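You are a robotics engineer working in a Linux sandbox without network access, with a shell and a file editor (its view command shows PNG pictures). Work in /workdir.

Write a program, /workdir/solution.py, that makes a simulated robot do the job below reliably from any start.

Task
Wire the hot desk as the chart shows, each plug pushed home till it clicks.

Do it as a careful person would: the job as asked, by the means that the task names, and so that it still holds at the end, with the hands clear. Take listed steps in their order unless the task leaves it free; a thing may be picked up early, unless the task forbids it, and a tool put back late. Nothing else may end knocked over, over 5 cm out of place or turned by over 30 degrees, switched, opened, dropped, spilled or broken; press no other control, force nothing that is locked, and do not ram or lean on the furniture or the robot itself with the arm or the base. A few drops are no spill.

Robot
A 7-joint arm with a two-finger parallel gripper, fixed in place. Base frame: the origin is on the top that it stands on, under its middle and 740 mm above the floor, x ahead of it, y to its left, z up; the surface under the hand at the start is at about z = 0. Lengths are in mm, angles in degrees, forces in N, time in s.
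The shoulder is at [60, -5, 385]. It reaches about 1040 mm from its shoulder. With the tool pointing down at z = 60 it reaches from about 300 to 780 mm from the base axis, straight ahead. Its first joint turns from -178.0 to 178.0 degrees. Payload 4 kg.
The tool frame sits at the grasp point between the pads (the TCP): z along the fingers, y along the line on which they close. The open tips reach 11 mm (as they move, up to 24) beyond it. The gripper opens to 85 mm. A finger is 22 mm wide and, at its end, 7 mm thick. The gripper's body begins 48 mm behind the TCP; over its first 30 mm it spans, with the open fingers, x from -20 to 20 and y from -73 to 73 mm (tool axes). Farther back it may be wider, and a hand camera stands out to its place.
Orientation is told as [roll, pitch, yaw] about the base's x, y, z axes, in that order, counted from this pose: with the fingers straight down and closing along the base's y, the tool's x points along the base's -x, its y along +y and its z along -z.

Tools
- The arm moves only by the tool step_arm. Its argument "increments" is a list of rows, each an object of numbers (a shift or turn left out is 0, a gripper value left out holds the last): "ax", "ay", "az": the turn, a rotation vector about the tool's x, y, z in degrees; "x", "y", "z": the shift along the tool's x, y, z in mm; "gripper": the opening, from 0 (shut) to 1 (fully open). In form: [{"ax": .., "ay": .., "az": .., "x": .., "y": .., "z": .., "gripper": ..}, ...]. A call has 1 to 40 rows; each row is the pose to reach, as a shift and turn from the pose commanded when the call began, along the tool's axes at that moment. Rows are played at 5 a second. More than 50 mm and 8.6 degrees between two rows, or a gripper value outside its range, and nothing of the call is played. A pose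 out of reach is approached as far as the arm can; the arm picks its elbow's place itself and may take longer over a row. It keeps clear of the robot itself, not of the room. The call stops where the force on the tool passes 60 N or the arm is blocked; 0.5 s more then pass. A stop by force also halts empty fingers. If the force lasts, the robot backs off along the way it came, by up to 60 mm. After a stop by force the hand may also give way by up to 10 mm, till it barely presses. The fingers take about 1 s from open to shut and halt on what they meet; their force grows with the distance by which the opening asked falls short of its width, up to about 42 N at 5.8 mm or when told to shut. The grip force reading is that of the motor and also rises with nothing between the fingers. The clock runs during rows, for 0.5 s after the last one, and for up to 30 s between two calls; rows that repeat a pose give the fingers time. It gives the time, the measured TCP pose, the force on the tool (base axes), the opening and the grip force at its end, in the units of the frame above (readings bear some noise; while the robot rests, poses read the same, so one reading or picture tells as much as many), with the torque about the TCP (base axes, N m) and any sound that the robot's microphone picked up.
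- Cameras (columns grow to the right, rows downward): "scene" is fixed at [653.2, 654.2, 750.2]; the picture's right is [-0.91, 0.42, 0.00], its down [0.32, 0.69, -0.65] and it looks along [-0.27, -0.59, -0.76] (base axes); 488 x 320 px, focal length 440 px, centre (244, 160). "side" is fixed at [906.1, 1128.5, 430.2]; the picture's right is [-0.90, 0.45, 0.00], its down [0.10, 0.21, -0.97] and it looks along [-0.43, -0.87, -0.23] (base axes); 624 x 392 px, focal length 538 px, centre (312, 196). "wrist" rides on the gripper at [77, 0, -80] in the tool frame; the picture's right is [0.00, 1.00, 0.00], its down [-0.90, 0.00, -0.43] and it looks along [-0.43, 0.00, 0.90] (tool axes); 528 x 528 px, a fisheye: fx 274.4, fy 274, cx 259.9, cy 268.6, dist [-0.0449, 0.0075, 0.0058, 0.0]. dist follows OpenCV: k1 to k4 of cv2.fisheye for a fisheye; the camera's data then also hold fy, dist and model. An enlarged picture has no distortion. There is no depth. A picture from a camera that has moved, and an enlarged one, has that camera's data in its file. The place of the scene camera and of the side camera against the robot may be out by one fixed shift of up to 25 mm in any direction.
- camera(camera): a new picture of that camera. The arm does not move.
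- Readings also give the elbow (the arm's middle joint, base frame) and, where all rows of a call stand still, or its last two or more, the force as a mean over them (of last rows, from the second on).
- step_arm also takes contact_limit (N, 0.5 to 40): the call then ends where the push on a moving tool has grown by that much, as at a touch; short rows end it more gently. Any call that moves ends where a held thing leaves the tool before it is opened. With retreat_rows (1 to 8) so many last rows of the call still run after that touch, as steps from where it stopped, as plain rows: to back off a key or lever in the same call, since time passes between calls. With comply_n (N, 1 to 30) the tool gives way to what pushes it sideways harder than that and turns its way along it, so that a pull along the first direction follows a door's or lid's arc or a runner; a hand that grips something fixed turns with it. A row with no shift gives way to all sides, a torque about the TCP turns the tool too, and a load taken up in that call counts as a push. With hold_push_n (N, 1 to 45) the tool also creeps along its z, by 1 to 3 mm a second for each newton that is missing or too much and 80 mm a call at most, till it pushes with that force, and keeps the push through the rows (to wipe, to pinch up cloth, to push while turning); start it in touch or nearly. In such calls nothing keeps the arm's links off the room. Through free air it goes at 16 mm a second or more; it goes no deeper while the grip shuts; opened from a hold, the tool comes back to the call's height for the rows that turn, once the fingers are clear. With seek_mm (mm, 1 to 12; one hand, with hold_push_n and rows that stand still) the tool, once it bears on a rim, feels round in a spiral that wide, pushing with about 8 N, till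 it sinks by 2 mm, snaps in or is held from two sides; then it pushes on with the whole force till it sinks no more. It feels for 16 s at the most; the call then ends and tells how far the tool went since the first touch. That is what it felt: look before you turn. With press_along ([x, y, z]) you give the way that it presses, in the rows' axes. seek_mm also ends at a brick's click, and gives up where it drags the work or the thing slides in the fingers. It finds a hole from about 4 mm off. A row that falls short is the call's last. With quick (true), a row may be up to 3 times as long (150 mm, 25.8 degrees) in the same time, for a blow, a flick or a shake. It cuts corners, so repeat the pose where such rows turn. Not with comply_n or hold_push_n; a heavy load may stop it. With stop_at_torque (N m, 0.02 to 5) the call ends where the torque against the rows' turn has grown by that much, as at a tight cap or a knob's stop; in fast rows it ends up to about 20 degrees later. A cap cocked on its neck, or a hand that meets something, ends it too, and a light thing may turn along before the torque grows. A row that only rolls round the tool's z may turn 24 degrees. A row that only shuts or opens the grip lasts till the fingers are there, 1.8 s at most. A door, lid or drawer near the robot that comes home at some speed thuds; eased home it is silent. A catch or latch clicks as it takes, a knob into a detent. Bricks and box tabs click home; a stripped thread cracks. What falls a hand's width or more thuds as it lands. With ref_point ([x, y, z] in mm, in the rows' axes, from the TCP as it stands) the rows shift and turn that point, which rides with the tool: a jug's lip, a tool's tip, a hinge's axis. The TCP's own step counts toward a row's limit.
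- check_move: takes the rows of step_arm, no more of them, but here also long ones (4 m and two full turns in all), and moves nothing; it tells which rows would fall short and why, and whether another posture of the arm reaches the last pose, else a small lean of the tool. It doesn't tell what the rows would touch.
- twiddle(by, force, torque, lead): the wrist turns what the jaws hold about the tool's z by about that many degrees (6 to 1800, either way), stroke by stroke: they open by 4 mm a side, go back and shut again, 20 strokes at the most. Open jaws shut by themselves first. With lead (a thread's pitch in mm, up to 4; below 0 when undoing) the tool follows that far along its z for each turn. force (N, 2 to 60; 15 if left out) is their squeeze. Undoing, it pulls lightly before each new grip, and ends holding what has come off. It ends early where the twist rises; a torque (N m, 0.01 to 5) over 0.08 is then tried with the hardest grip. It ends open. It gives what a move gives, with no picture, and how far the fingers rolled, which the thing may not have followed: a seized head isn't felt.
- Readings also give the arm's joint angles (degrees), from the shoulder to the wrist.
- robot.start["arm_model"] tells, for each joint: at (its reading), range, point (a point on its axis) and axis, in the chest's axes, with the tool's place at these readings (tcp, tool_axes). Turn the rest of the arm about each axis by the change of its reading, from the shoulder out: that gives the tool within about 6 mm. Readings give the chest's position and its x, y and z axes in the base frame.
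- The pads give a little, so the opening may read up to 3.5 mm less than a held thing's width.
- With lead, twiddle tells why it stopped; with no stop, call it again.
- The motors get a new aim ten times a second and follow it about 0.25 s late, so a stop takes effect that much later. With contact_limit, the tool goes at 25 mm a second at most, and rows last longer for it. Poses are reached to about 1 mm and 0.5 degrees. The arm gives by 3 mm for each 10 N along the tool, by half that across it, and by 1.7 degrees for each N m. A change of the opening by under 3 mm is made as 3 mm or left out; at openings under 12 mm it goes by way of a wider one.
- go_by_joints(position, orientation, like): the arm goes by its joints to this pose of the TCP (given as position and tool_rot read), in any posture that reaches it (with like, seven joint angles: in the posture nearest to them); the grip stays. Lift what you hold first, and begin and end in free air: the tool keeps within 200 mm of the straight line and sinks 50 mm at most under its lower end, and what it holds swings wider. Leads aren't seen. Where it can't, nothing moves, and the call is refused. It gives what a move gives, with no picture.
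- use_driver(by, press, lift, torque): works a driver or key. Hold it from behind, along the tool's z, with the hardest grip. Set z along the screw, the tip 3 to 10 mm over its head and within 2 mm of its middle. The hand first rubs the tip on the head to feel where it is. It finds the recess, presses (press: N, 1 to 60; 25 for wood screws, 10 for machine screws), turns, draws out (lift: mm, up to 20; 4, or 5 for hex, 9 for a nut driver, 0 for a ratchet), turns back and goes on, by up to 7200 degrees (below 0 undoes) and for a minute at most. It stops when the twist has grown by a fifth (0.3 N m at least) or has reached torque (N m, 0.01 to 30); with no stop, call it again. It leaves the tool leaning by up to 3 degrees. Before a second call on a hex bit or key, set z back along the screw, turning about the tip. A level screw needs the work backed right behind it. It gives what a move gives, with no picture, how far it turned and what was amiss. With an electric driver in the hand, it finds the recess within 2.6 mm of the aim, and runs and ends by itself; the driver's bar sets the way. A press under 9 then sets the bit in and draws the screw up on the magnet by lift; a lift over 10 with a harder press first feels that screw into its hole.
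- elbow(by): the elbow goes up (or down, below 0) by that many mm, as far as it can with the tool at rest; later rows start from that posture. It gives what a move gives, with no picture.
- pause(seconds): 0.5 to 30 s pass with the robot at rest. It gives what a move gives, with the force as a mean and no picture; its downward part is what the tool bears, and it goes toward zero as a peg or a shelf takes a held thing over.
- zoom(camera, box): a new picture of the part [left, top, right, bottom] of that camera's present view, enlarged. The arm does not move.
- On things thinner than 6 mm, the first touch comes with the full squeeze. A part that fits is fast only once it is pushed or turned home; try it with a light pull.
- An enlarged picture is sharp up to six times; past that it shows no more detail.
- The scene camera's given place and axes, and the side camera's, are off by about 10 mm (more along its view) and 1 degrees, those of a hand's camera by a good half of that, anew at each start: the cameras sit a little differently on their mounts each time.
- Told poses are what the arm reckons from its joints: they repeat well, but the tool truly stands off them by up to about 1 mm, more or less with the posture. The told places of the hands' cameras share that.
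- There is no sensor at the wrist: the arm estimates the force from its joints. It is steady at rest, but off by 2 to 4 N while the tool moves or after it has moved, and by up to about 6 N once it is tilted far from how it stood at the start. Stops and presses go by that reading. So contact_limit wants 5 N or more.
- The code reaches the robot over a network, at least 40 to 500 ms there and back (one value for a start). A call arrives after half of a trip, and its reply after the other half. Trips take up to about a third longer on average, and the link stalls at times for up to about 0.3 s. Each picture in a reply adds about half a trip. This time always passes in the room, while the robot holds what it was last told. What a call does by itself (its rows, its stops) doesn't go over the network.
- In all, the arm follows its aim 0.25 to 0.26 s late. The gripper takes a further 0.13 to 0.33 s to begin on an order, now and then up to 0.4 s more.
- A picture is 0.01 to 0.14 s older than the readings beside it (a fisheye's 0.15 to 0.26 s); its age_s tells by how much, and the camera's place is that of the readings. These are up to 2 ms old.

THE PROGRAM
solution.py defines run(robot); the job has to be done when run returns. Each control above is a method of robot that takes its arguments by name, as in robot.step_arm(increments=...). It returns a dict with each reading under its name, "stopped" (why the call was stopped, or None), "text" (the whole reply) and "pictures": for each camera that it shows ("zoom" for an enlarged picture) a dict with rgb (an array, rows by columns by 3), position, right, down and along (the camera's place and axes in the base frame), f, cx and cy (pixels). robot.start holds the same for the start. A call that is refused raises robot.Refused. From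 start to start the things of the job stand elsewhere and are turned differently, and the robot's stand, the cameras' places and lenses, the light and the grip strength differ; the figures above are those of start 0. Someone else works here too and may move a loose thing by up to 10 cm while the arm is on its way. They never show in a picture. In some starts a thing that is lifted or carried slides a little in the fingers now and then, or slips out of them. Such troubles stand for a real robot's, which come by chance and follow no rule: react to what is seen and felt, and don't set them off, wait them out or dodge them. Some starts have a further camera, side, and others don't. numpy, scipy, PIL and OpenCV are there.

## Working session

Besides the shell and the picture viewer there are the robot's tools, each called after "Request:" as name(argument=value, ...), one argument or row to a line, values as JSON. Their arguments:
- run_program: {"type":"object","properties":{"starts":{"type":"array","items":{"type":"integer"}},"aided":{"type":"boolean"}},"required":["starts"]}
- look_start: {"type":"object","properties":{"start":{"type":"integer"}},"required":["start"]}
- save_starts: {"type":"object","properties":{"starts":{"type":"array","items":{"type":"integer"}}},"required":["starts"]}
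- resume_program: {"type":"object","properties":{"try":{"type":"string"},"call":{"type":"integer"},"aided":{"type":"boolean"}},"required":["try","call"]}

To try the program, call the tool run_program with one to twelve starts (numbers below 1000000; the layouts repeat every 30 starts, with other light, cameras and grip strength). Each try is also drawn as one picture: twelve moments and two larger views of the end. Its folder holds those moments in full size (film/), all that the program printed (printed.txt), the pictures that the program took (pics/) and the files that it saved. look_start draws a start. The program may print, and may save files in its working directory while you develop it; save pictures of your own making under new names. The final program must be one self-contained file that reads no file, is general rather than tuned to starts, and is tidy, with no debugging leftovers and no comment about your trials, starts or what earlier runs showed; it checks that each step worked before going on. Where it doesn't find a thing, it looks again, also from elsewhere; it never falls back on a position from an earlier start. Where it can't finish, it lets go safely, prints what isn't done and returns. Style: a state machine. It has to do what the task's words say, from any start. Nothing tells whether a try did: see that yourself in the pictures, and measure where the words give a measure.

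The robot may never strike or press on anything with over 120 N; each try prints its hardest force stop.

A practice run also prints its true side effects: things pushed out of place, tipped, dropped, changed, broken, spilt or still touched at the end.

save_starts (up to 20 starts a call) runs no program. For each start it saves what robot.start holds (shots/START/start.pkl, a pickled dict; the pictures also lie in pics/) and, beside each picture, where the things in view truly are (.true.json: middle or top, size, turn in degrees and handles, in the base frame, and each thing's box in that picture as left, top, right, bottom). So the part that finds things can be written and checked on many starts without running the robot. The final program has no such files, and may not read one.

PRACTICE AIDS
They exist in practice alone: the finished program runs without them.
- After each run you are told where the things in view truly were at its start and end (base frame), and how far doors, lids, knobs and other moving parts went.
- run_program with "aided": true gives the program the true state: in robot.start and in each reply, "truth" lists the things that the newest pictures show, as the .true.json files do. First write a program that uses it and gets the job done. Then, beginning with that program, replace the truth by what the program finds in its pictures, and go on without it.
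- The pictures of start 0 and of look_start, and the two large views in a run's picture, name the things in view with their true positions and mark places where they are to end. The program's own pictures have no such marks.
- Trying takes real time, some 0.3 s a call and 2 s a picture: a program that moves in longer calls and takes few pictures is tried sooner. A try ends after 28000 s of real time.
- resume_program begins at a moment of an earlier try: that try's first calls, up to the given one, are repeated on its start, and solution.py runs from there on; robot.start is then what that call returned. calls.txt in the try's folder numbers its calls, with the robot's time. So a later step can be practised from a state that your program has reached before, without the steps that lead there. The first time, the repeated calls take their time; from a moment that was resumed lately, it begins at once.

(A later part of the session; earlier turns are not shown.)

```bash
cd /workdir && cat src/g_job.py
```

```text
# ------------------------------------------------------------------ the state machine

MOST_SETBACKS = 30
MOST_PICKS = 70
PATIENCE = 6       # how many picks a lead gets for one click before it is laid out anew
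HANGING = 440.0    # from this height a lead hangs clear of the desk


class Job:
    """Each state is a method that does one step, checks it and returns the next state."""

    def __init__(self, robot):
        self.arm = Arm(robot)
        self.room = self.arm.room
        self.row = self.desk = None
        self.setbacks = 0
        self.picks = dict.fromkeys(CHART, 0)   # for each lead, since its last click
        self.pressed = set()     # the sockets whose plugs were given a second push
        self.heeded = 0          # how many of the sounds heard have been dealt with
        self.taken = 0           # how many had been heard when the plug in hand was taken
        self.plug = None         # the plug being worked on
        self.planners = ()       # the kinds of plan that may be made for it
        self.plan = None
        self.views = []          # the close pictures of it
        self.hold = None         # its pose in the tool's frame while it is held
        self.end = None          # where it is being carried

    def run(self):
        state = self.find_devices
        while state and self.setbacks < MOST_SETBACKS + 5:
            snapshot(self, state)  # DEV
            try:
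                state = state()
            except (Setback, self.arm.robot.Refused, ValueError) as trouble:
                print(f"{state.__name__}: {trouble}")
                trace(trouble)  # DEV
                self.setbacks += 1
                state = self.recover
        if state:
            self.arm.fingers(30)
        missing = [f"{colour} lead at {socket}" for colour, ends in CHART.items()
                   for socket in ends if self.desk is None or socket not in self.desk.home]
        print("Not done: " + ", ".join(missing) if missing else "All plugs are home.")

    # ---- finding the sockets

    def find_devices(self):
        """Look down on the desk from several places until the row of sockets shows."""
        arm, views, score = self.arm, [], 0
        arm.move(shifted(arm.pose, max(0, 400 - arm.pose[2, 3]) * UP), mm=40)
        arm.fingers(30)
        for direction, top in ((22, 22), (40, 130), (0, 270), (-25, 0), (65, 65)):
            target = 540 * level(direction)
            if arm.try_aim(target, [UP, UP - 0.2 * level(direction)], 520, 20,
                           top + np.arange(-30, 31, 15)):
                views += [arm.zoom(target + side * arm.pose[:3, 1], 270) for side in (-170, 170)]
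                score, self.row = find_row(views)
                log('row', score, self.row[:3, 3], bearing(self.row[:3, 0]), arm.joints)  # DEV
                if score > 0.8 and not self.setbacks:
                    break
        if score < 0.55:
            raise Setback("the sockets are not in sight")
        self.room.furnish(self.row)
        return self.measure_sockets

    def measure_sockets(self):
        """Sight the sockets from many sides, which also calibrates the camera's mount."""
        arm, sightings = self.arm, []
        looks = [(150, (0, -0.25, 1), 90), (380, (0, -0.6, 1), 90), (380, (-0.3, -0.1, 1), 0),
                 (150, (0.2, -0.2, 1), 180), (280, (0, -0.3, 1), 270), (80, (0, -0.6, 1), 45),
                 (420, (0.2, -0.3, 1), 180), (300, (0, -0.9, 1), 270)]
        for look, (along, outward, top) in enumerate(looks):
            row = self.row
            headings = bearing(row[:3, 0]) + top + np.arange(-30, 31, 15)
            if not arm.try_aim(place_in(row, (along, 0, 35)), [row[:3, :3] @ outward], 320, 14,
                               headings):
                continue
            for middle, radius in ((82, 110), (325, 105), (490, 60)):
                if abs(middle - along) < 220:
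                    view = arm.zoom(place_in(row, (middle, 0, 35)), radius)
                    sightings += sight_sockets(view, row, look, 21)
            if len(sightings) > 3:
                arm.drift, arm.mount_error, self.row, misses = adjust(sightings, row)
                sightings = [s for s, miss in zip(sightings, misses) if miss < 1.5]
        log('drift', arm.drift, 'looks', len({s[1] for s in sightings}), 'n', len(sightings), len({s[0] for s in sightings}), 'miss', round(np.median(misses), 2), round(max(misses), 2), 'row', self.row[:3, 3], round(bearing(self.row[:3, 0]), 2))  # DEV
        if len({s[0] for s in sightings}) < len(PORTS) - 2 or len({s[1] for s in sightings}) < 4:
            raise Setback("the sockets do not show well enough")
        self.room.furnish(self.row)
        self.desk = Desk(self.room, self.row)
        return self.survey

    # ---- choosing a plug

    def plan_view(self, view, plane, xs, ys):
        """Likeness maps of a lattice of points before the stand, less what hand and devices hide."""
        points = lattice(plane, xs, ys)
        valid = clear_of_hand(view, points) & ~self.room.hidden(view.eye, plane, xs, ys)
        valid &= points[..., 0] > 100
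        if valid.mean() < 0.02:
            return dict.fromkeys(CHART, np.zeros(valid.shape, np.float32))
        return likeness_maps(view.colours(points), 1 / (xs[1] - xs[0]), valid)

    def spot_on_desk(self, view):
        """The plugs that seem to lie on the desk in a picture, each with a score."""
        desk, plane, xs, ys = self.desk, self.row @ pose((0, 0, 9)), DESK_ALONG, DESK_ACROSS
        maps, spots = self.plan_view(view, plane, xs, ys), []
        for colour in CHART:
            desk.maps[colour] = np.maximum(desk.maps[colour], maps[colour])
            for score, x, y, heading in spot_plugs(maps[colour], kind_of(colour)):
                T = plane @ pose((xs[x], ys[y], 0), turn([0, 0, heading]))
                plug = Plug(colour, T, clutter=clutter_round(maps, colour, x, y, heading))
                spots.append((score - 0.08 * desk.tries_at(T), plug))
        return spots

    def survey(self):
        """Find the plugs that lie on the desk, from more places if some do not show."""
        arm, desk, row = self.arm, self.desk, self.row
        if len(desk.home) == 2 * len(CHART) or arm.heard("pop", self.heeded):
            return self.verify
        desk.maps, desk.loose = dict.fromkeys(CHART, 0), []
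        lengthwise = bearing(desk.front) + np.array([0, 20, -20, 180, 160, 200])
        outwards = [UP + k * row[:3, 0] for k in (0, -0.2, 0.2, -0.4)]
        spots, looks = [], 0
        for above, targets, radius in ((290, (70, 290, 510), 200), (520, (520,), 260),
                                       (80, (80,), 260), (300, (300,), 260)):
            if not arm.try_aim(place_in(row, (above, -180, 0)), outwards, 480, 22,
                               lengthwise if len(targets) > 1 else range(0, 360, 20)):
                continue
            looks += 1
            for along in targets:
                spots += self.spot_on_desk(arm.zoom(place_in(row, (along, -180, 0)), radius))
            if desk.sort_out(spots) > 0.78:
                break
        for plug in desk.loose: log('  spot', plug.colour, desk.in_row(plug.pose)[:2, 3].round(), round(bearing(desk.in_row(plug.pose)[:3, 0])), round(float(plug.clutter), 2))  # DEV
        if not looks:
            raise Setback("the desk cannot be looked at")
        for colour in CHART:
            seen = len(desk.lying(colour))
            if seen < desk.missing(colour) and (self.picks[colour] or not seen):
                log('  astray', colour)  # DEV
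                self.picks[colour] += PATIENCE if looks > 1 else 2
        return self.choose

    def begin(self, plug, planner):
        """Take up a plug if the planner finds a way."""
        self.plug, self.planners, self.plan = plug, (planner,), planner(plug)
        if not self.plan: log('  no plan', planner.__name__, plug.colour, self.desk.in_row(plug.pose)[:2, 3].round(), round(bearing(self.desk.in_row(plug.pose)[:3, 0])))  # DEV
        return self.plan is not None

    def begin_hoist(self, colour):
        return any(self.begin(plug, self.desk.hoist_plan) for plug in self.desk.handles(colour))

    def choose(self):
        """Pick the plug to deal with next, and the way to deal with it."""
        desk = self.desk
        if len(desk.tries) >= MOST_PICKS:
            return self.finish
        for colour in filter(desk.open_sockets, CHART):
            if any(self.begin(plug, desk.aside_plan) for plug in desk.blockers(colour)):
                return self.inspect
            if self.picks[colour] >= PATIENCE and self.begin_hoist(colour):
                return self.inspect
        options = [(desk.difficulty(plug) + extra, means, plug)
                   for plug in [*desk.standing.values(), *desk.loose] if desk.goals(plug)
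                   for means, extra in (("direct", 0), ("detour", 0.9), ("any", 2.5))]
        for _, means, plug in sorted(options, key=lambda option: option[0]):
            self.plug = plug
            if desk.tries_at(plug.pose) % 3 == 2 and desk.drag_way(plug):
                return self.drag
            if means != "any":
                if self.begin(plug, desk.direct_plan if means == "direct" else desk.detour_plan):
                    self.planners = (desk.direct_plan, desk.detour_plan)
                    return self.inspect
            elif desk.drag_way(plug):
                return self.drag
            elif self.begin_hoist(plug.colour):
                return self.inspect
        raise Setback("no plug can be taken to its socket")

    def count_try(self):
        self.desk.tries.append(self.plug.pose[:3, 3])
        self.picks[self.plug.colour] += 1

    def drag(self):
        """Press the shut fingers on a plug that they cannot get round, and draw it into the open."""
        arm = self.arm
        way, tool, pull = self.desk.drag_way(self.plug)
        self.count_try()
        arm.fingers(0)
        arm.travel(way[:1])
        arm.follow(way)
        arm.settle(shifted(tool, 20 * UP))
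        arm.move(shifted(tool, -4 * UP), mm=1.5, contact_limit=5)
        log('  drag touch', self.plug.colour, tip_height(arm.pose), arm.force)  # DEV
        arm.move(shifted(arm.pose, -1.5 * UP))
        arm.move(shifted(arm.pose, pull), mm=5, contact_limit=15)
        log('  dragged', tip_height(arm.pose), arm.force, arm.stopped)  # DEV
        arm.move(shifted(arm.pose, 40 * UP), contact_limit=15)
        arm.fingers(30)
        return self.survey

    # ---- taking a plug

    def inspect_standing(self):
        arm, desk, plug = self.arm, self.desk, self.plug
        mouth = desk.sockets[plug.socket]
        slants = np.roll((0, -0.5, 0.5, -1), 1 - desk.tries_at(plug.pose))
        arm.aim(plug.pose[:3, 3], [desk.front + UP + k * self.row[:3, 0] for k in slants], 230, 10,
                near=self.plan.postures[0])
        self.views = [arm.zoom(plug.pose[:3, 3], 40)]
        found, share = fit_standing(self.views, plug.colour, plug.pose, mouth, (0, 9, -9, 18, -18))
        if share > 0.5:
            plug.pose = shifted(found, max(0, -desk.rise(found, plug.socket)) * UP)
        elif self.shows_empty(self.views[0], plug.socket) or desk.tries_at(plug.pose) > 3:
            desk.empty(plug.socket)
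        return share

    def inspect_lying(self):
        arm, plug, near = self.arm, self.plug, self.plan.postures[0]
        ahead = plug.pose[:3, 0]
        arm.aim(plug.pose[:3, 3], [UP - k * ahead for k in (0.15, 0.4, -0.2, 0.7)], 250, 10,
                near=near)
        view = arm.zoom(plug.pose[:3, 3], 55)
        plane, span = pose((*plug.pose[:2, 3], 9)), np.arange(-75.0, 76)
        spots = spot_plugs(self.plan_view(view, plane, span, span)[plug.colour], plug.kind)
        if not spots:
            raise Setback(f"the {plug.colour} plug is no longer there")
        _, x, y, heading = min(spots, key=lambda spot: np.hypot(span[spot[1]], span[spot[2]]))
        plug.pose = plane @ pose((span[x], span[y], -2), turn([0, 0, heading]))
        ahead, side = plug.pose[:3, :2].T
        side = side if side @ self.desk.front > 0 else -side
        arm.aim(plug.pose[:3, 3], [UP + j * side - k * ahead for k in (0.15, 0.6)
                                   for j in (0.55, -0.55)], 250, 10, near=near)
        self.views = [view, arm.zoom(plug.pose[:3, 3], 40)]
        plug.pose, share = fit_lying(self.views, plug.colour, plug.pose)
        plane = frame((*plug.pose[:2, 3], 5), plug.pose[:3, 0] * (1, 1, 0), UP)
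        plug.space = free_widths(self.plan_view(view, plane, SPAN, SPAN), plug.kind)
        return share

    def inspect_cord(self):
        arm, plug = self.arm, self.plug
        arm.aim(plug.pose[:3, 3], [UP + k * plug.pose[:3, 0] for k in (0, 0.3, -0.3, 0.6, -0.6)],
                250, 10, near=self.plan.postures[0])
        plane, span = pose(plug.pose[:3, 3]), np.arange(-45.0, 46)
        maps = self.plan_view(arm.zoom(plane[:3, 3], 60), plane, span, span)
        score, x, y, heading = min(spot_cord(maps[plug.colour]), default=(0, 0, 0, 0),
                                   key=lambda spot: np.hypot(span[spot[1]], span[spot[2]]))
        plug.pose = plane @ pose((span[x], span[y], 0), turn([0, 0, heading]))
        return score

    def inspect(self):
        """Measure the plug from near by, and see how much room the fingers have."""
        plug = self.plug
        self.count_try()
        share = (self.inspect_cord() if plug.kind is CORD else
                 self.inspect_standing() if plug.socket else self.inspect_lying())
        log('  inspect', plug.colour, plug.socket or '', round(share, 2), self.desk.in_row(plug.pose)[:3, 3], round(bearing(self.desk.in_row(plug.pose)[:3, 0])), np.degrees(np.arcsin(plug.pose[2, :2])), np.round(plug.space, 1).tolist())  # DEV
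        dump('inspect', self.views, plug.colour, plug.pose)  # DEV
        if share <= 0.5:
            raise Setback(f"the {plug.colour} plug does not show clearly")
        self.plan = next(filter(None, (planner(plug) for planner in self.planners)), None)
        if self.plan is None:
            if self.desk.drag_way(plug):
                return self.drag
            raise Setback(f"the {plug.colour} plug cannot be taken as it lies")
        log('  plan', self.plan.goal[1:] if self.plan.goal else 'HOIST', self.row[:3, :3].T @ self.plan.grasp.tool[:3, 2])  # DEV
        return self.take

    def last_look(self):
        """Where the plug is, as seen with the fingers just before it."""
        arm, plug = self.arm, self.plug
        arm.rest()
        view = arm.zoom(plug.pose[:3, 3], 35)
        if plug.socket:
            found, share = fit_plug(self.views + [view], plug.colour, plug.pose,
                                    (2, 1, 1, 3, 5, 5), mouth=self.desk.sockets[plug.socket])
        else:
            narrow = upright_face(plug.pose)[1]
            spread = (3, 0.1, 3, 0.3, 3, 0.1) if narrow else (3, 3, 0.1, 0.3, 0.1, 3)
            found, share = fit_plug([view], plug.colour, plug.pose, spread)
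< truncated lines 281-309 >
...raise Setback(f"the fingers did not close on the {plug.colour} plug alone")
        hold, self.taken = held_pose(plug.pose, arm.pose), len(arm.sounds)
        if (plug.socket and self.plan.goal and self.plan.goal.socket == plug.socket
                and self.desk.rise(plug.pose, plug.socket) < plug.kind.nose[0] - 4):
            self.hold, self.end = hold, plug.pose
            self.pressed.add(plug.socket)
            return self.push_home
        if not arm.move(plug.lifted(arm.pose), contact_limit=25):
            if arm.opening > plug.kind.body[2] - 3 and "left the tool" not in str(arm.stopped):
                arm.move(tool, contact_limit=10)
            raise Setback(f"the {plug.colour} plug does not come up")
        self.hold = hold
        self.desk.empty(plug.socket)
        if self.plan.goal is None:
            return self.hoist
        self.check_hold()
        return self.carry

    def draw_cord_aside(self):
        """The fingers have caught a cord that loops over the plug: pull it gently out of the way."""
        arm = self.arm
        T = shifted(arm.pose, 60 * self.desk.front + 25 * UP)
        poses = chain([arm.pose, T])
        if joint_path(poses, self.room, arm.joints)[1] is not None:
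            arm.move(T, contact_limit=7)

    def holding(self):
        return self.hold is not None and self.arm.opening > self.plug.kind.body[2] - 3

    def check_hold(self):
        """See that the plug is still in the fingers, and allow for any slide or roll."""
        arm, colour = self.arm, self.plug.colour
        arm.rest()
        if not self.holding():
            raise Setback(f"the {colour} plug has slipped out")
        view = arm.zoom(place_in(arm.pose @ self.hold, (4, 0, 0)), 36)
        slid, roll, share = fit_held(view, colour, self.hold, arm.opening)
        log('  hold', round(arm.opening, 1), round(share, 2), round(slid, 1), round(roll), true_hold(arm.pose @ self.hold, colour))  # DEV
        dump('hold', [view], colour, view.hand @ self.hold @ pose((slid, 0, 0), turn([roll, 0, 0])))  # DEV
        self.hold = self.hold @ pose((slid * (abs(slid) > 1.2), 0, 0),
                                     turn([roll * (abs(roll) > 3), 0, 0]))
        if self.plan.goal.socket and (share < 0.4 or abs(slid) > 7):
            raise Setback(f"the {colour} plug has shifted far in the fingers")
        return roll

    def plan_carry(self, goal):
        """The postures that take the held plug to above a goal, or None."""
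        arm = self.arm
        way = self.desk.carry_plan(self.plug, self.hold, goal, [arm.pose], arm.joints)
        if way:
            self.plan, self.end = self.plan._replace(goal=goal), way[0]
        return way and way[3]

    def carry(self):
        """Take the plug to above its goal."""
        others = self.desk.goals(self.plug) if self.plan.goal.socket else []
        for goal in [self.plan.goal, *others]:
            way = self.plan_carry(goal)
            if way is not None:
                self.arm.follow(way)
                return self.insert if goal.socket else self.lay_down
        raise Setback(f"no free way for the {self.plug.colour} plug")

    # ---- putting a plug down

    def hoist(self):
        """Lift the held plug until its lead hangs free, and lay the lead out on the open desk."""
        arm, desk, plug = self.arm, self.desk, self.plug
        self.picks[plug.colour] = 0
        desk.hoists[plug.colour] += 1
        x, y, _ = desk.in_row(arm.pose)[:3, 3]
        arm.hover(place_in(self.row, (np.clip(x, 80, 520), np.clip(y, -200, -110), HANGING)))
        for socket in CHART[plug.colour]:
            desk.standing.pop(socket, None)
        for goal in desk.lane_ends(plug.colour):
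            for end in desk.ends(goal, plug.kind, self.hold):
                tool = end @ inverse(self.hold)
                descent = chain([shifted(tool, 130 * UP), shifted(tool, 50 * UP), tool])
                joints = joint_path(descent, self.room)[1]
                if joints is not None and self.room.hand_clearance(descent, 30.0, False).min() > 5:
                    behind = end[:3, 3] - 280 * goal.poses[0][:3, 0]
                    arm.hover(np.array([*behind[:2], HANGING]), joints[0])
                    arm.travel(joints[:1])
                    arm.follow(joints[:-2])
                    self.plan, self.end = self.plan._replace(goal=goal), end
                    return self.lay_down
        raise Setback(f"no place to lay the {plug.colour} lead")

    def put_back(self):
        """Find a place on the desk for the held plug."""
        arm, desk = self.arm, self.desk
        arm.move(shifted(arm.pose, max(0, 90 - tip_height(arm.pose)) * UP), contact_limit=25)
        held = Plug(self.plug.colour, arm.pose @ self.hold)
        for goal in [*islice(desk.better_places(held), 8),
                     *desk.places(held, range(0, 360, 45))[:60]]:
            if self.plan_carry(goal) is not None:
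                return self.carry
        self.plan = self.plan._replace(goal=desk.lane_ends(held.colour)[0])
        return self.hoist

    def lay_down(self):
        """Lower the held plug until it rests, to take it anew."""
        self.arm.move(shifted(self.end, -2 * UP) @ inverse(self.hold), contact_limit=8)
        return self.release

    def withdraw(self):
        """Draw the open fingers back from their work, then away from the sockets and up."""
        arm, start = self.arm, self.arm.pose
        outs = (110, 50, 0) if self.desk.in_row(start)[1, 3] > -25 else (0,)
        least = min(self.room.hand_clearance(start, arm.opening) - 1, 2)
        for out, (back, up) in product(outs, ((50, 0), (25, 25), (0, 40))):
            clear = backed(start, back, up)
            for T in ways_out(shifted(clear, out * self.desk.front), CORD_HEIGHT):
                poses = chain([start, clear, T])
                if self.room.hand_clearance(poses, arm.opening).min() <= least:
                    continue
                if joint_path(poses, self.room, arm.joints)[1] is not None:
                    arm.ease_to(clear)
                    arm.ease_to(T)
                    return
        log('  retreat')  # DEV
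        arm.retreat()

    def release(self):
        """Let go and get clear."""
        if self.plan.goal.socket: log('  eased', self.arm.force, round(self.depth(), 1))  # DEV
        self.arm.fingers(self.arm.opening + RELEASE)
        if self.plan.goal.socket: log('  eased, open', self.arm.force, round(self.depth(), 1))  # DEV
        self.hold = None
        self.withdraw()
        self.desk.loose = []
        return self.choose if self.desk.standing else self.survey

    # ---- plugging in

    def depth(self):
        """How deep the held plug's tip is in its socket, by the arm's readings."""
        rise = self.desk.rise(self.arm.pose @ self.hold, self.plan.goal.socket)
        return self.plug.kind.nose[0] - rise

    def press(self, T, force, **options):
        """Go to a pose while pushing straight down."""
        self.arm.play(between(self.arm.pose, T, 20, 4) + [T] * 7, hold_push_n=force,
                      press_along=(-self.arm.pose[2, :3]).tolist(), **options)

    def is_in(self):
        """Whether the nose is in the hole: it lies deep, or it sinks under a firmer push."""
        depth = self.depth()
        if depth > 0.33 * self.plug.kind.nose[0]:
            return True
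        self.press(self.arm.pose, 15)
        log('  firm', round(self.depth(), 1))  # DEV
        return self.depth() > max(depth + 1.2, 2.0)

    def insert(self):
        """Lower the plug with a light push, and feel round if its nose lands on the rim."""
        arm, plug, (_, socket, final) = self.arm, self.plug, self.plan.goal
        for aside in (0, 3, -3):
            start = self.end @ pose((0, 0, aside))
            if not arm.move(shifted(start, 12 * UP) @ inverse(self.hold), contact_limit=15):
                raise Setback(f"something is in the way above {socket}")
            if abs(self.check_hold()) > 15:
                return self.carry
            arm.move(start @ inverse(self.hold), contact_limit=8)
            aimed = arm.pose
            self.press(aimed, 9)
            log('  light', socket, round(self.depth(), 1), (inverse(self.end) @ arm.pose @ self.hold)[1:3, 3])  # DEV
            if self.is_in():
                self.press(shifted(arm.pose, (arm.pose - aimed)[:3, 3] * (1, 1, 0)), 9)
                return self.push_home if final else self.park
            self.press(arm.pose, 9, seek_mm=5)
            log('  seek', round(self.depth(), 1), (inverse(self.end) @ arm.pose @ self.hold)[1:3, 3], str(arm.stopped)[17:170])  # DEV
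            wandered = (arm.pose - aimed)[:3, 3] * (1, 1, 0)
            if np.linalg.norm(wandered) > 5:
                self.press(shifted(arm.pose, -wandered), 9)
                log('  back', round(self.depth(), 1), (inverse(self.end) @ arm.pose @ self.hold)[1:3, 3])  # DEV
            if self.is_in():
                return self.push_home if final else self.park
            arm.move(shifted(arm.pose, 8 * UP), contact_limit=30)
        raise Setback(f"the {plug.colour} plug does not find {socket}")

    def park(self):
        """Leave the plug standing in the socket, short of its latch, to take it with another grip."""
        arm, socket = self.arm, self.plan.goal.socket
        for force in (12, 14):
            if self.depth() < 0.6 * self.plug.kind.nose[0]:
                self.press(arm.pose, force)
        self.press(arm.pose, 5)
        log('  parked', round(self.depth(), 1))  # DEV
        self.desk.standing[socket] = Plug(self.plug.colour, arm.pose @ self.hold, socket)
        return self.release

    def stays_home(self):
        """Follow a click through, then ease off step by step; tells whether the plug stays down."""
        depth, heard = self.depth(), len(self.arm.sounds)
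        if depth < self.plug.kind.nose[0] - 0.5:
            self.press(self.arm.pose, 26)
            log('  follow', round(depth, 1), round(self.depth(), 1))  # DEV
        for force in (20, 12, 6):
            self.press(self.arm.pose, force)
        return self.depth() > depth - 4 and not self.arm.heard("pop", heard)

    def push_home(self):
        """Push the plug straight in until it clicks; if it sticks, rock it to and fro."""
        arm, plug, socket = self.arm, self.plug, self.plan.goal.socket
        pivot = pose(self.desk.sockets[socket], arm.pose[:3, :3])
        from_pivot = inverse(pivot) @ arm.pose
        for force, angle in [(16, 0), (22, 0), (25, 0), (25, 3), (25, -3), (25, 6), (25, -6),
                             (31, 0), (31, 3), (31, -3)]:
            T = pivot @ pose(axes=turn([0, angle, 0])) @ from_pivot
            T[2, 3] = arm.pose[2, 3]
            if angle and self.room.hand_clearance(T, arm.opening) < -2:
                continue
            self.press(T, force)
            if force > 16: log('  push', socket, force, angle, round(self.depth(), 1), arm.sounds[self.taken:], (inverse(self.end) @ arm.pose @ self.hold)[1:3, 3])  # DEV
            clicked_before = plug.socket == socket and force > 22
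            if arm.heard("snap", self.taken) or clicked_before and self.depth() > plug.kind.nose[0]:
                if self.stays_home():
                    self.desk.fill(socket, plug.colour, self.end)
                    self.picks[plug.colour] = 0
                    return self.release
                log('  came out', self.depth(), arm.force)  # DEV
                self.taken = len(arm.sounds)
            if not self.holding() or self.depth() > plug.kind.nose[0] + 4:
                break
        raise Setback(f"the {plug.colour} plug does not click into {socket}")

    # ---- checking the work

    def shows_empty(self, view, socket):
        near = pose(self.desk.sockets[socket], self.row[:3, :3])
        return find_socket(view, socket, near, 4) is not None

    def is_home(self, T, socket):
        return self.desk.rise(T, socket) < (2.2 if socket in self.pressed else 1.2)

    def look_at(self, plug):
        """Where a plug that has clicked in stands now, or None if it has left its socket."""
        arm, desk = self.arm, self.desk
        mouth, fits = desk.sockets[plug.socket], []
        for slant in (None, 0, -0.5, 0.5):
            if slant is not None and not arm.try_aim(
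                    mouth, [desk.front + k * UP + slant * self.row[:3, 0] for k in (0.8, 1.3, 2)],
                    270, 10):
                continue
            camera = arm.pose @ arm.mount
            ray = unit(mouth - camera[:3, 3])
            if ray @ camera[:3, 2] < 0.85 or ray[2] < -0.92 or ray @ desk.front > -0.3:
                continue
            view = arm.zoom(plug.pose[:3, 3], 38)
            if self.shows_empty(view, plug.socket):
                return None
            T, share = fit_standing([view], plug.colour, plug.pose, mouth, (0,))
            log('  seen', plug.socket, slant, round(share, 2), round(desk.rise(T, plug.socket), 1))  # DEV
            dump('seen', [view], plug.colour, T)  # DEV
            if share > 0.55 and self.is_home(T, plug.socket):
                return T
            fits.append((T, share))
        T, share = best_fit(fits, 0) if fits else (plug.pose, 1)
        return T if share > 0.55 else plug.pose if share > 0.45 else None

    def verify(self):
        """See that the plugs are still home, and take up again any that is not."""
        desk = self.desk
        self.heeded = len(self.arm.sounds)
        for socket, plug in sorted(desk.home.items(), key=lambda item: PORTS[item[0]].along):
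            T = self.look_at(plug)
            if T is None or not self.is_home(T, socket):
                print(f"The {plug.colour} plug has come loose from {socket}.")
                desk.empty(socket)
                if T is not None:
                    desk.standing[socket] = Plug(plug.colour, T, socket)
        if len(desk.home) < 2 * len(CHART) or self.arm.heard("pop", self.heeded):
            return self.survey
        return self.finish

    def finish(self):
        """Leave the hand open and high over the front of the desk."""
        if self.desk:
            self.arm.hover(place_in(self.row, (280, -200, 350)))
        return None

    def recover(self):
        """After a setback: put down what is held, get the hand clear and look again."""
        arm = self.arm
        if self.holding():
            if self.plan.goal is None or self.plan.goal.socket:
                return self.put_back
            if self.desk.in_row(arm.pose)[1, 3] < -50:
                arm.move(shifted(arm.pose, (20 - tip_height(arm.pose)) * UP), contact_limit=8)
        self.hold = None
        arm.fingers(max(arm.opening, 30))
        if self.desk and arm.is_low():
            self.withdraw()
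        if self.setbacks >= MOST_SETBACKS:
            return self.finish
        return self.survey if self.desk else self.find_devices


def run(robot):
    Job(robot).run()
```

```bash
cd /workdir && sed -n 276,312p src/g_job.py && cat src/e_plan.py
```

```text
                                    (2, 1, 1, 3, 5, 5), mouth=self.desk.sockets[plug.socket])
        else:
            narrow = upright_face(plug.pose)[1]
            spread = (3, 0.1, 3, 0.3, 3, 0.1) if narrow else (3, 3, 0.1, 0.3, 0.1, 3)
            found, share = fit_plug([view], plug.colour, plug.pose, spread)
        log('  last look', round(share, 2), (inverse(plug.pose) @ found)[:3, 3], turn_vector((inverse(plug.pose) @ found)[:3, :3]))  # DEV
        dump('last', [view], plug.colour, found)  # DEV
        if share < 0.45:
            raise Setback(f"the {plug.colour} plug has moved")
        return found

    def take(self):
        """Bring the fingers round the plug, shut them and lift it."""
        arm, plug, grasp = self.arm, self.plug, self.plan.grasp
        arm.fingers(grasp.opening)
        arm.travel(self.plan.postures[:1])
        arm.follow(self.plan.postures)
        arm.settle(plug.approach(grasp.tool))
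        found = shifted(plug.pose, -UP) if plug.kind is CORD else self.last_look()
        tool = shifted(grasp.tool, found[:3, 3] - plug.pose[:3, 3])
        plug.pose = found
        if not arm.move(tool, contact_limit=10):
            self.desk.bumps.append(plug.pose[:3, 3])
            raise Setback(f"the fingers met something beside the {plug.colour} plug")
        if not plug.socket and 8 < abs(np.degrees(np.arcsin(plug.pose[2, 1]))) < 82: arm.rest(); dump('before', [arm.zoom(plug.pose[:3, 3], 36)], plug.colour, plug.pose)  # DEV
        arm.grip()
        if not plug.socket and 8 < abs(np.degrees(np.arcsin(plug.pose[2, 1]))) < 82: arm.rest(); dump('after', [arm.zoom(plug.pose[:3, 3], 36)], plug.colour, plug.pose); log('  shut', _n[0], arm.opening)  # DEV
        least = 1.5 if plug.kind is CORD else plug.kind.body[2] - 1.5
        if plug.kind is CORD: log('  cord opening', arm.opening, tip_height(arm.pose))  # DEV
        if not least < arm.opening < np.hypot(*plug.kind.body[1:]) + 1:
            log('  opening', arm.opening)  # DEV
            if 3 < arm.opening < 8 and not plug.socket:
                self.draw_cord_aside()
            raise Setback(f"the fingers did not close on the {plug.colour} plug alone")
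        hold, self.taken = held_pose(plug.pose, arm.pose), len(arm.sounds)
        if (plug.socket and self.plan.goal and self.plan.goal.socket == plug.socket
                and self.desk.rise(plug.pose, plug.socket) < plug.kind.nose[0] - 4):
# ------------------------------------------------------------------ planning a pick and a carry

CORD_LENGTH = 365.0   # no plug of a lead gets farther than this from the other one
CORD_REACH = 330.0    # how far a plug may go from the socket that holds its other end
CORD_SPAN = 295.0     # how far from that socket it lies when the cord has drawn it along
CARRY_HEIGHT = 125.0
RELEASE = 14.0        # how much wider the fingers go to let go
FINGER_ROOM = 10.5    # the free width that a finger needs beside a plug
HOVER = 1.5           # the gap between a plug's tip and the socket before the push

# Where a plug is to go: the poses that will do, the socket (None for a place on the desk),
# and whether the plug is to stay there.
Goal = namedtuple("Goal", "poses socket final")
# A way to take a plug: the tool's pose, and the finger gap to come with.
Grasp = namedtuple("Grasp", "tool opening")
# One pick and carry: the postures lead from above the cords to just before the grasp.
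# With no goal, the lead is to be hoisted and laid out anew.
Plan = namedtuple("Plan", "grasp postures goal")


def rolled(T, angle):
    return T @ pose(axes=turn([angle, 0, 0]))


def grip_pose(angle, below):
    """The tool's pose in a plug's frame.

    The fingers slant forward by the angle from the -z axis, and their lower corner lies so far
    below the plug's axis.  The nose stays free, and the camera looks down on it.
    """
    c, s, _ = level(angle)
    axes = np.column_stack([(c, 0, s), (0, -1, 0), (s, 0, -c)])
    corner = np.array([10 - 2 * FINGER_HALF * c, 0, -below])
    return pose(corner - axes @ (-FINGER_HALF, 0, FINGER_TIP), axes)


def upright_face(T):
    """A plug's pose, rolled so that its uppermost face is z; and whether that is a narrow one."""
    quarter = max(range(4), key=lambda k: rolled(T, 90 * k)[2, 2])
    return rolled(T, 90 * quarter), quarter % 2 == 1


def lying_grasps(T, kind, space, any_way):
    """Ways to take a lying plug, best first; those for any way only serve to move it.

    The space is the free width on its left and right: up to any cord, and up to any thick thing.
    """
    face, narrow = upright_face(T)
    width, height = kind.body[:0:-1] if narrow else kind.body[1:]
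    roll = np.degrees(np.arctan2(face[2, 1], face[2, 2]))
    askew = roll - (np.clip(roll, -10, 10) if abs(roll) > 5 else 0)
    face = rolled(face, -askew)
    width = (width, height, 0) @ level(abs(askew))
    below = min(face[2, 3], height / 2 + 3) - 1.5
    deep = min(space[0]) > FINGER_ROOM
    left, right = np.clip(np.array(space[0 if deep else 1]) - 8.5, 2.5, 7.0)
    ways = [(angle, 0, 0, 0) for angle in (55, 60, 48, 42, 35, 28)]
    if any_way:
        ways = sorted(product((5, 25, 42, 55), (0, 14, -14, 28, -28), (0, 12, -12, 24, -24), (0, 180)),
                      key=lambda way: way[0] / 60 + abs(way[1]) / 14 + abs(way[2]) / 10)
    for angle, swing, lean, flip in ways:
        opening = width + left + right + 26 * level(abs(swing))[1] + height * level(abs(lean))[1]
        aside = pose((0, (left - right) / 2, 0), turn([0, 0, swing + flip]) @ turn([lean, 0, 0]))
        tool = face @ aside @ grip_pose(angle, below)
        tips = place_in(tool, hand_balls(opening)[:, :3])[:, 2].min()
        least = 1.5 if deep or lean else min(6.0, height - 5.5)
        yield Grasp(shifted(tool, max(0.0, least - tips) * UP), opening)


def standing_grasps(T, kind):
    """Ways to take a plug that stands in a socket."""
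    for angle, quarter in product((60, 75, 90, 50), range(4)):
        c, s, _ = level(angle)
        grip = pose((-1, 0, 0)) @ grip_pose(angle, FINGER_HALF * s + 6 * c)
        yield Grasp(rolled(T, 90 * quarter) @ grip, kind.body[1 + quarter % 2] + 16)


def held_pose(plug, tool):
    """The pose that a plug takes in the tool's frame once the fingers have squared it."""
    T = inverse(tool) @ plug
    axes = T[:3, :3]
    across = max((sign * axes[:, k] for sign in (-1, 1) for k in (1, 2)), key=lambda v: v[1])
    axis = np.cross(across, (0, 1, 0))
    return pose(T[:3, 3] * (1, 0, 1), Rotation.from_rotvec(
        axis / max(np.linalg.norm(axis), 1e-9) * np.arccos(min(across[1], 1))).as_matrix() @ axes)


def carry_ways(start, end, closing, detours):
    """Runs of plug poses from start to end, each with a penalty.

    The plug swings round the vertical on its way to a detour, and tips over before or after.
    The closing axis of the fingers is given in the plug's frame.
    """
    short = wrap(bearing(end[:3, :3] @ closing) - bearing(start[:3, :3] @ closing))
    for swing, penalty in ((short, 0), (short - np.copysign(360, short), 6)):
        tipping = turn_vector((turn([0, 0, swing]) @ start[:3, :3]).T @ end[:3, :3])
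        tips = (0.3, 0.6, 0.0) if abs(swing) < 150 else (0.0, 0.3)
        for out, tip, height in product(detours, tips, (end[2, 3], end[2, 3] + 70)):
            def key(place, z, swung, tipped):
                return np.array([*place[:2], z, swung, tipped])

            a, b = start[:3, 3], end[:3, 3]
            keys = [key(a, a[2], 0, 0), key(a, max(a[2], height - 30), 0, 0.8 * tip),
                    key(b + out, height, 1, tip), key(b, b[2], 1, 1)]
            units = np.array([35, 35, 35, 12 / max(abs(swing), 1), 12 / max(np.linalg.norm(tipping), 1)])
            steps = np.vstack([np.linspace(p, q, 2 + int(np.abs((q - p) / units).max()))[1:]
                               for p, q in zip(keys, keys[1:])])
            yield penalty, [pose(k[:3], turn([0, 0, k[3] * swing]) @ start[:3, :3] @ turn(k[4] * tipping))
                            for k in steps]


def plan_carry(room, lead_in, hold, opening, end, anchor, joints=None):
    """The postures for taking a held plug from the last tool pose of lead_in to above its end.

    There the fingers need room for this opening.
    Returns (cost, postures of lead_in, postures of the carry), or None.
    """
    to_tool = inverse(hold)
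    to_socket = end[2, 0] < -0.95
    detours = [-out * room.row[:3, 1] for out in ((130, 60, 210) if to_socket else (0, 60))]
    start = lead_in[-1] @ hold
    above = pose((*end[:2, 3], CARRY_HEIGHT if to_socket else end[2, 3] + 50), end[:3, :3])
    descent = [T @ to_tool for T in between(above, end, 30, 10)]
    seated = shifted(descent[-1], -15 * UP)
    if to_socket and (room.hand_clearance(seated, opening, False) < -6 or body_height(seated) < 14):
        return None
    if (room.hand_clearance(descent, opening, False).min() < 0
            or joint_path(descent, room)[1] is None or joint_path(lead_in, room, joints)[1] is None):
        return None
    best = None
    for penalty, plugs in carry_ways(start, above, hold[1, :3], detours):
        if best and best[0] < 0.6 * len(plugs) + penalty:
            break
        if anchor is not None:
            taut = np.linalg.norm([T[:3, 3] - anchor for T in [start] + plugs], axis=1)
            if taut.max() > max(CORD_REACH, taut[0] + 10):
                continue
        tools = [T @ to_tool for T in plugs]
        free = room.hand_clearance(tools, 16.0)
        if np.any(free < np.minimum(6 + 5 * np.arange(len(tools)), 18)):
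            continue
        cost, path = joint_path(lead_in + tools + descent, room, joints)
        if path is not None and (best is None or cost + penalty < best[0]):
            best = (cost + penalty, path[:len(lead_in)], path[len(lead_in):-len(descent)])
    return best
```

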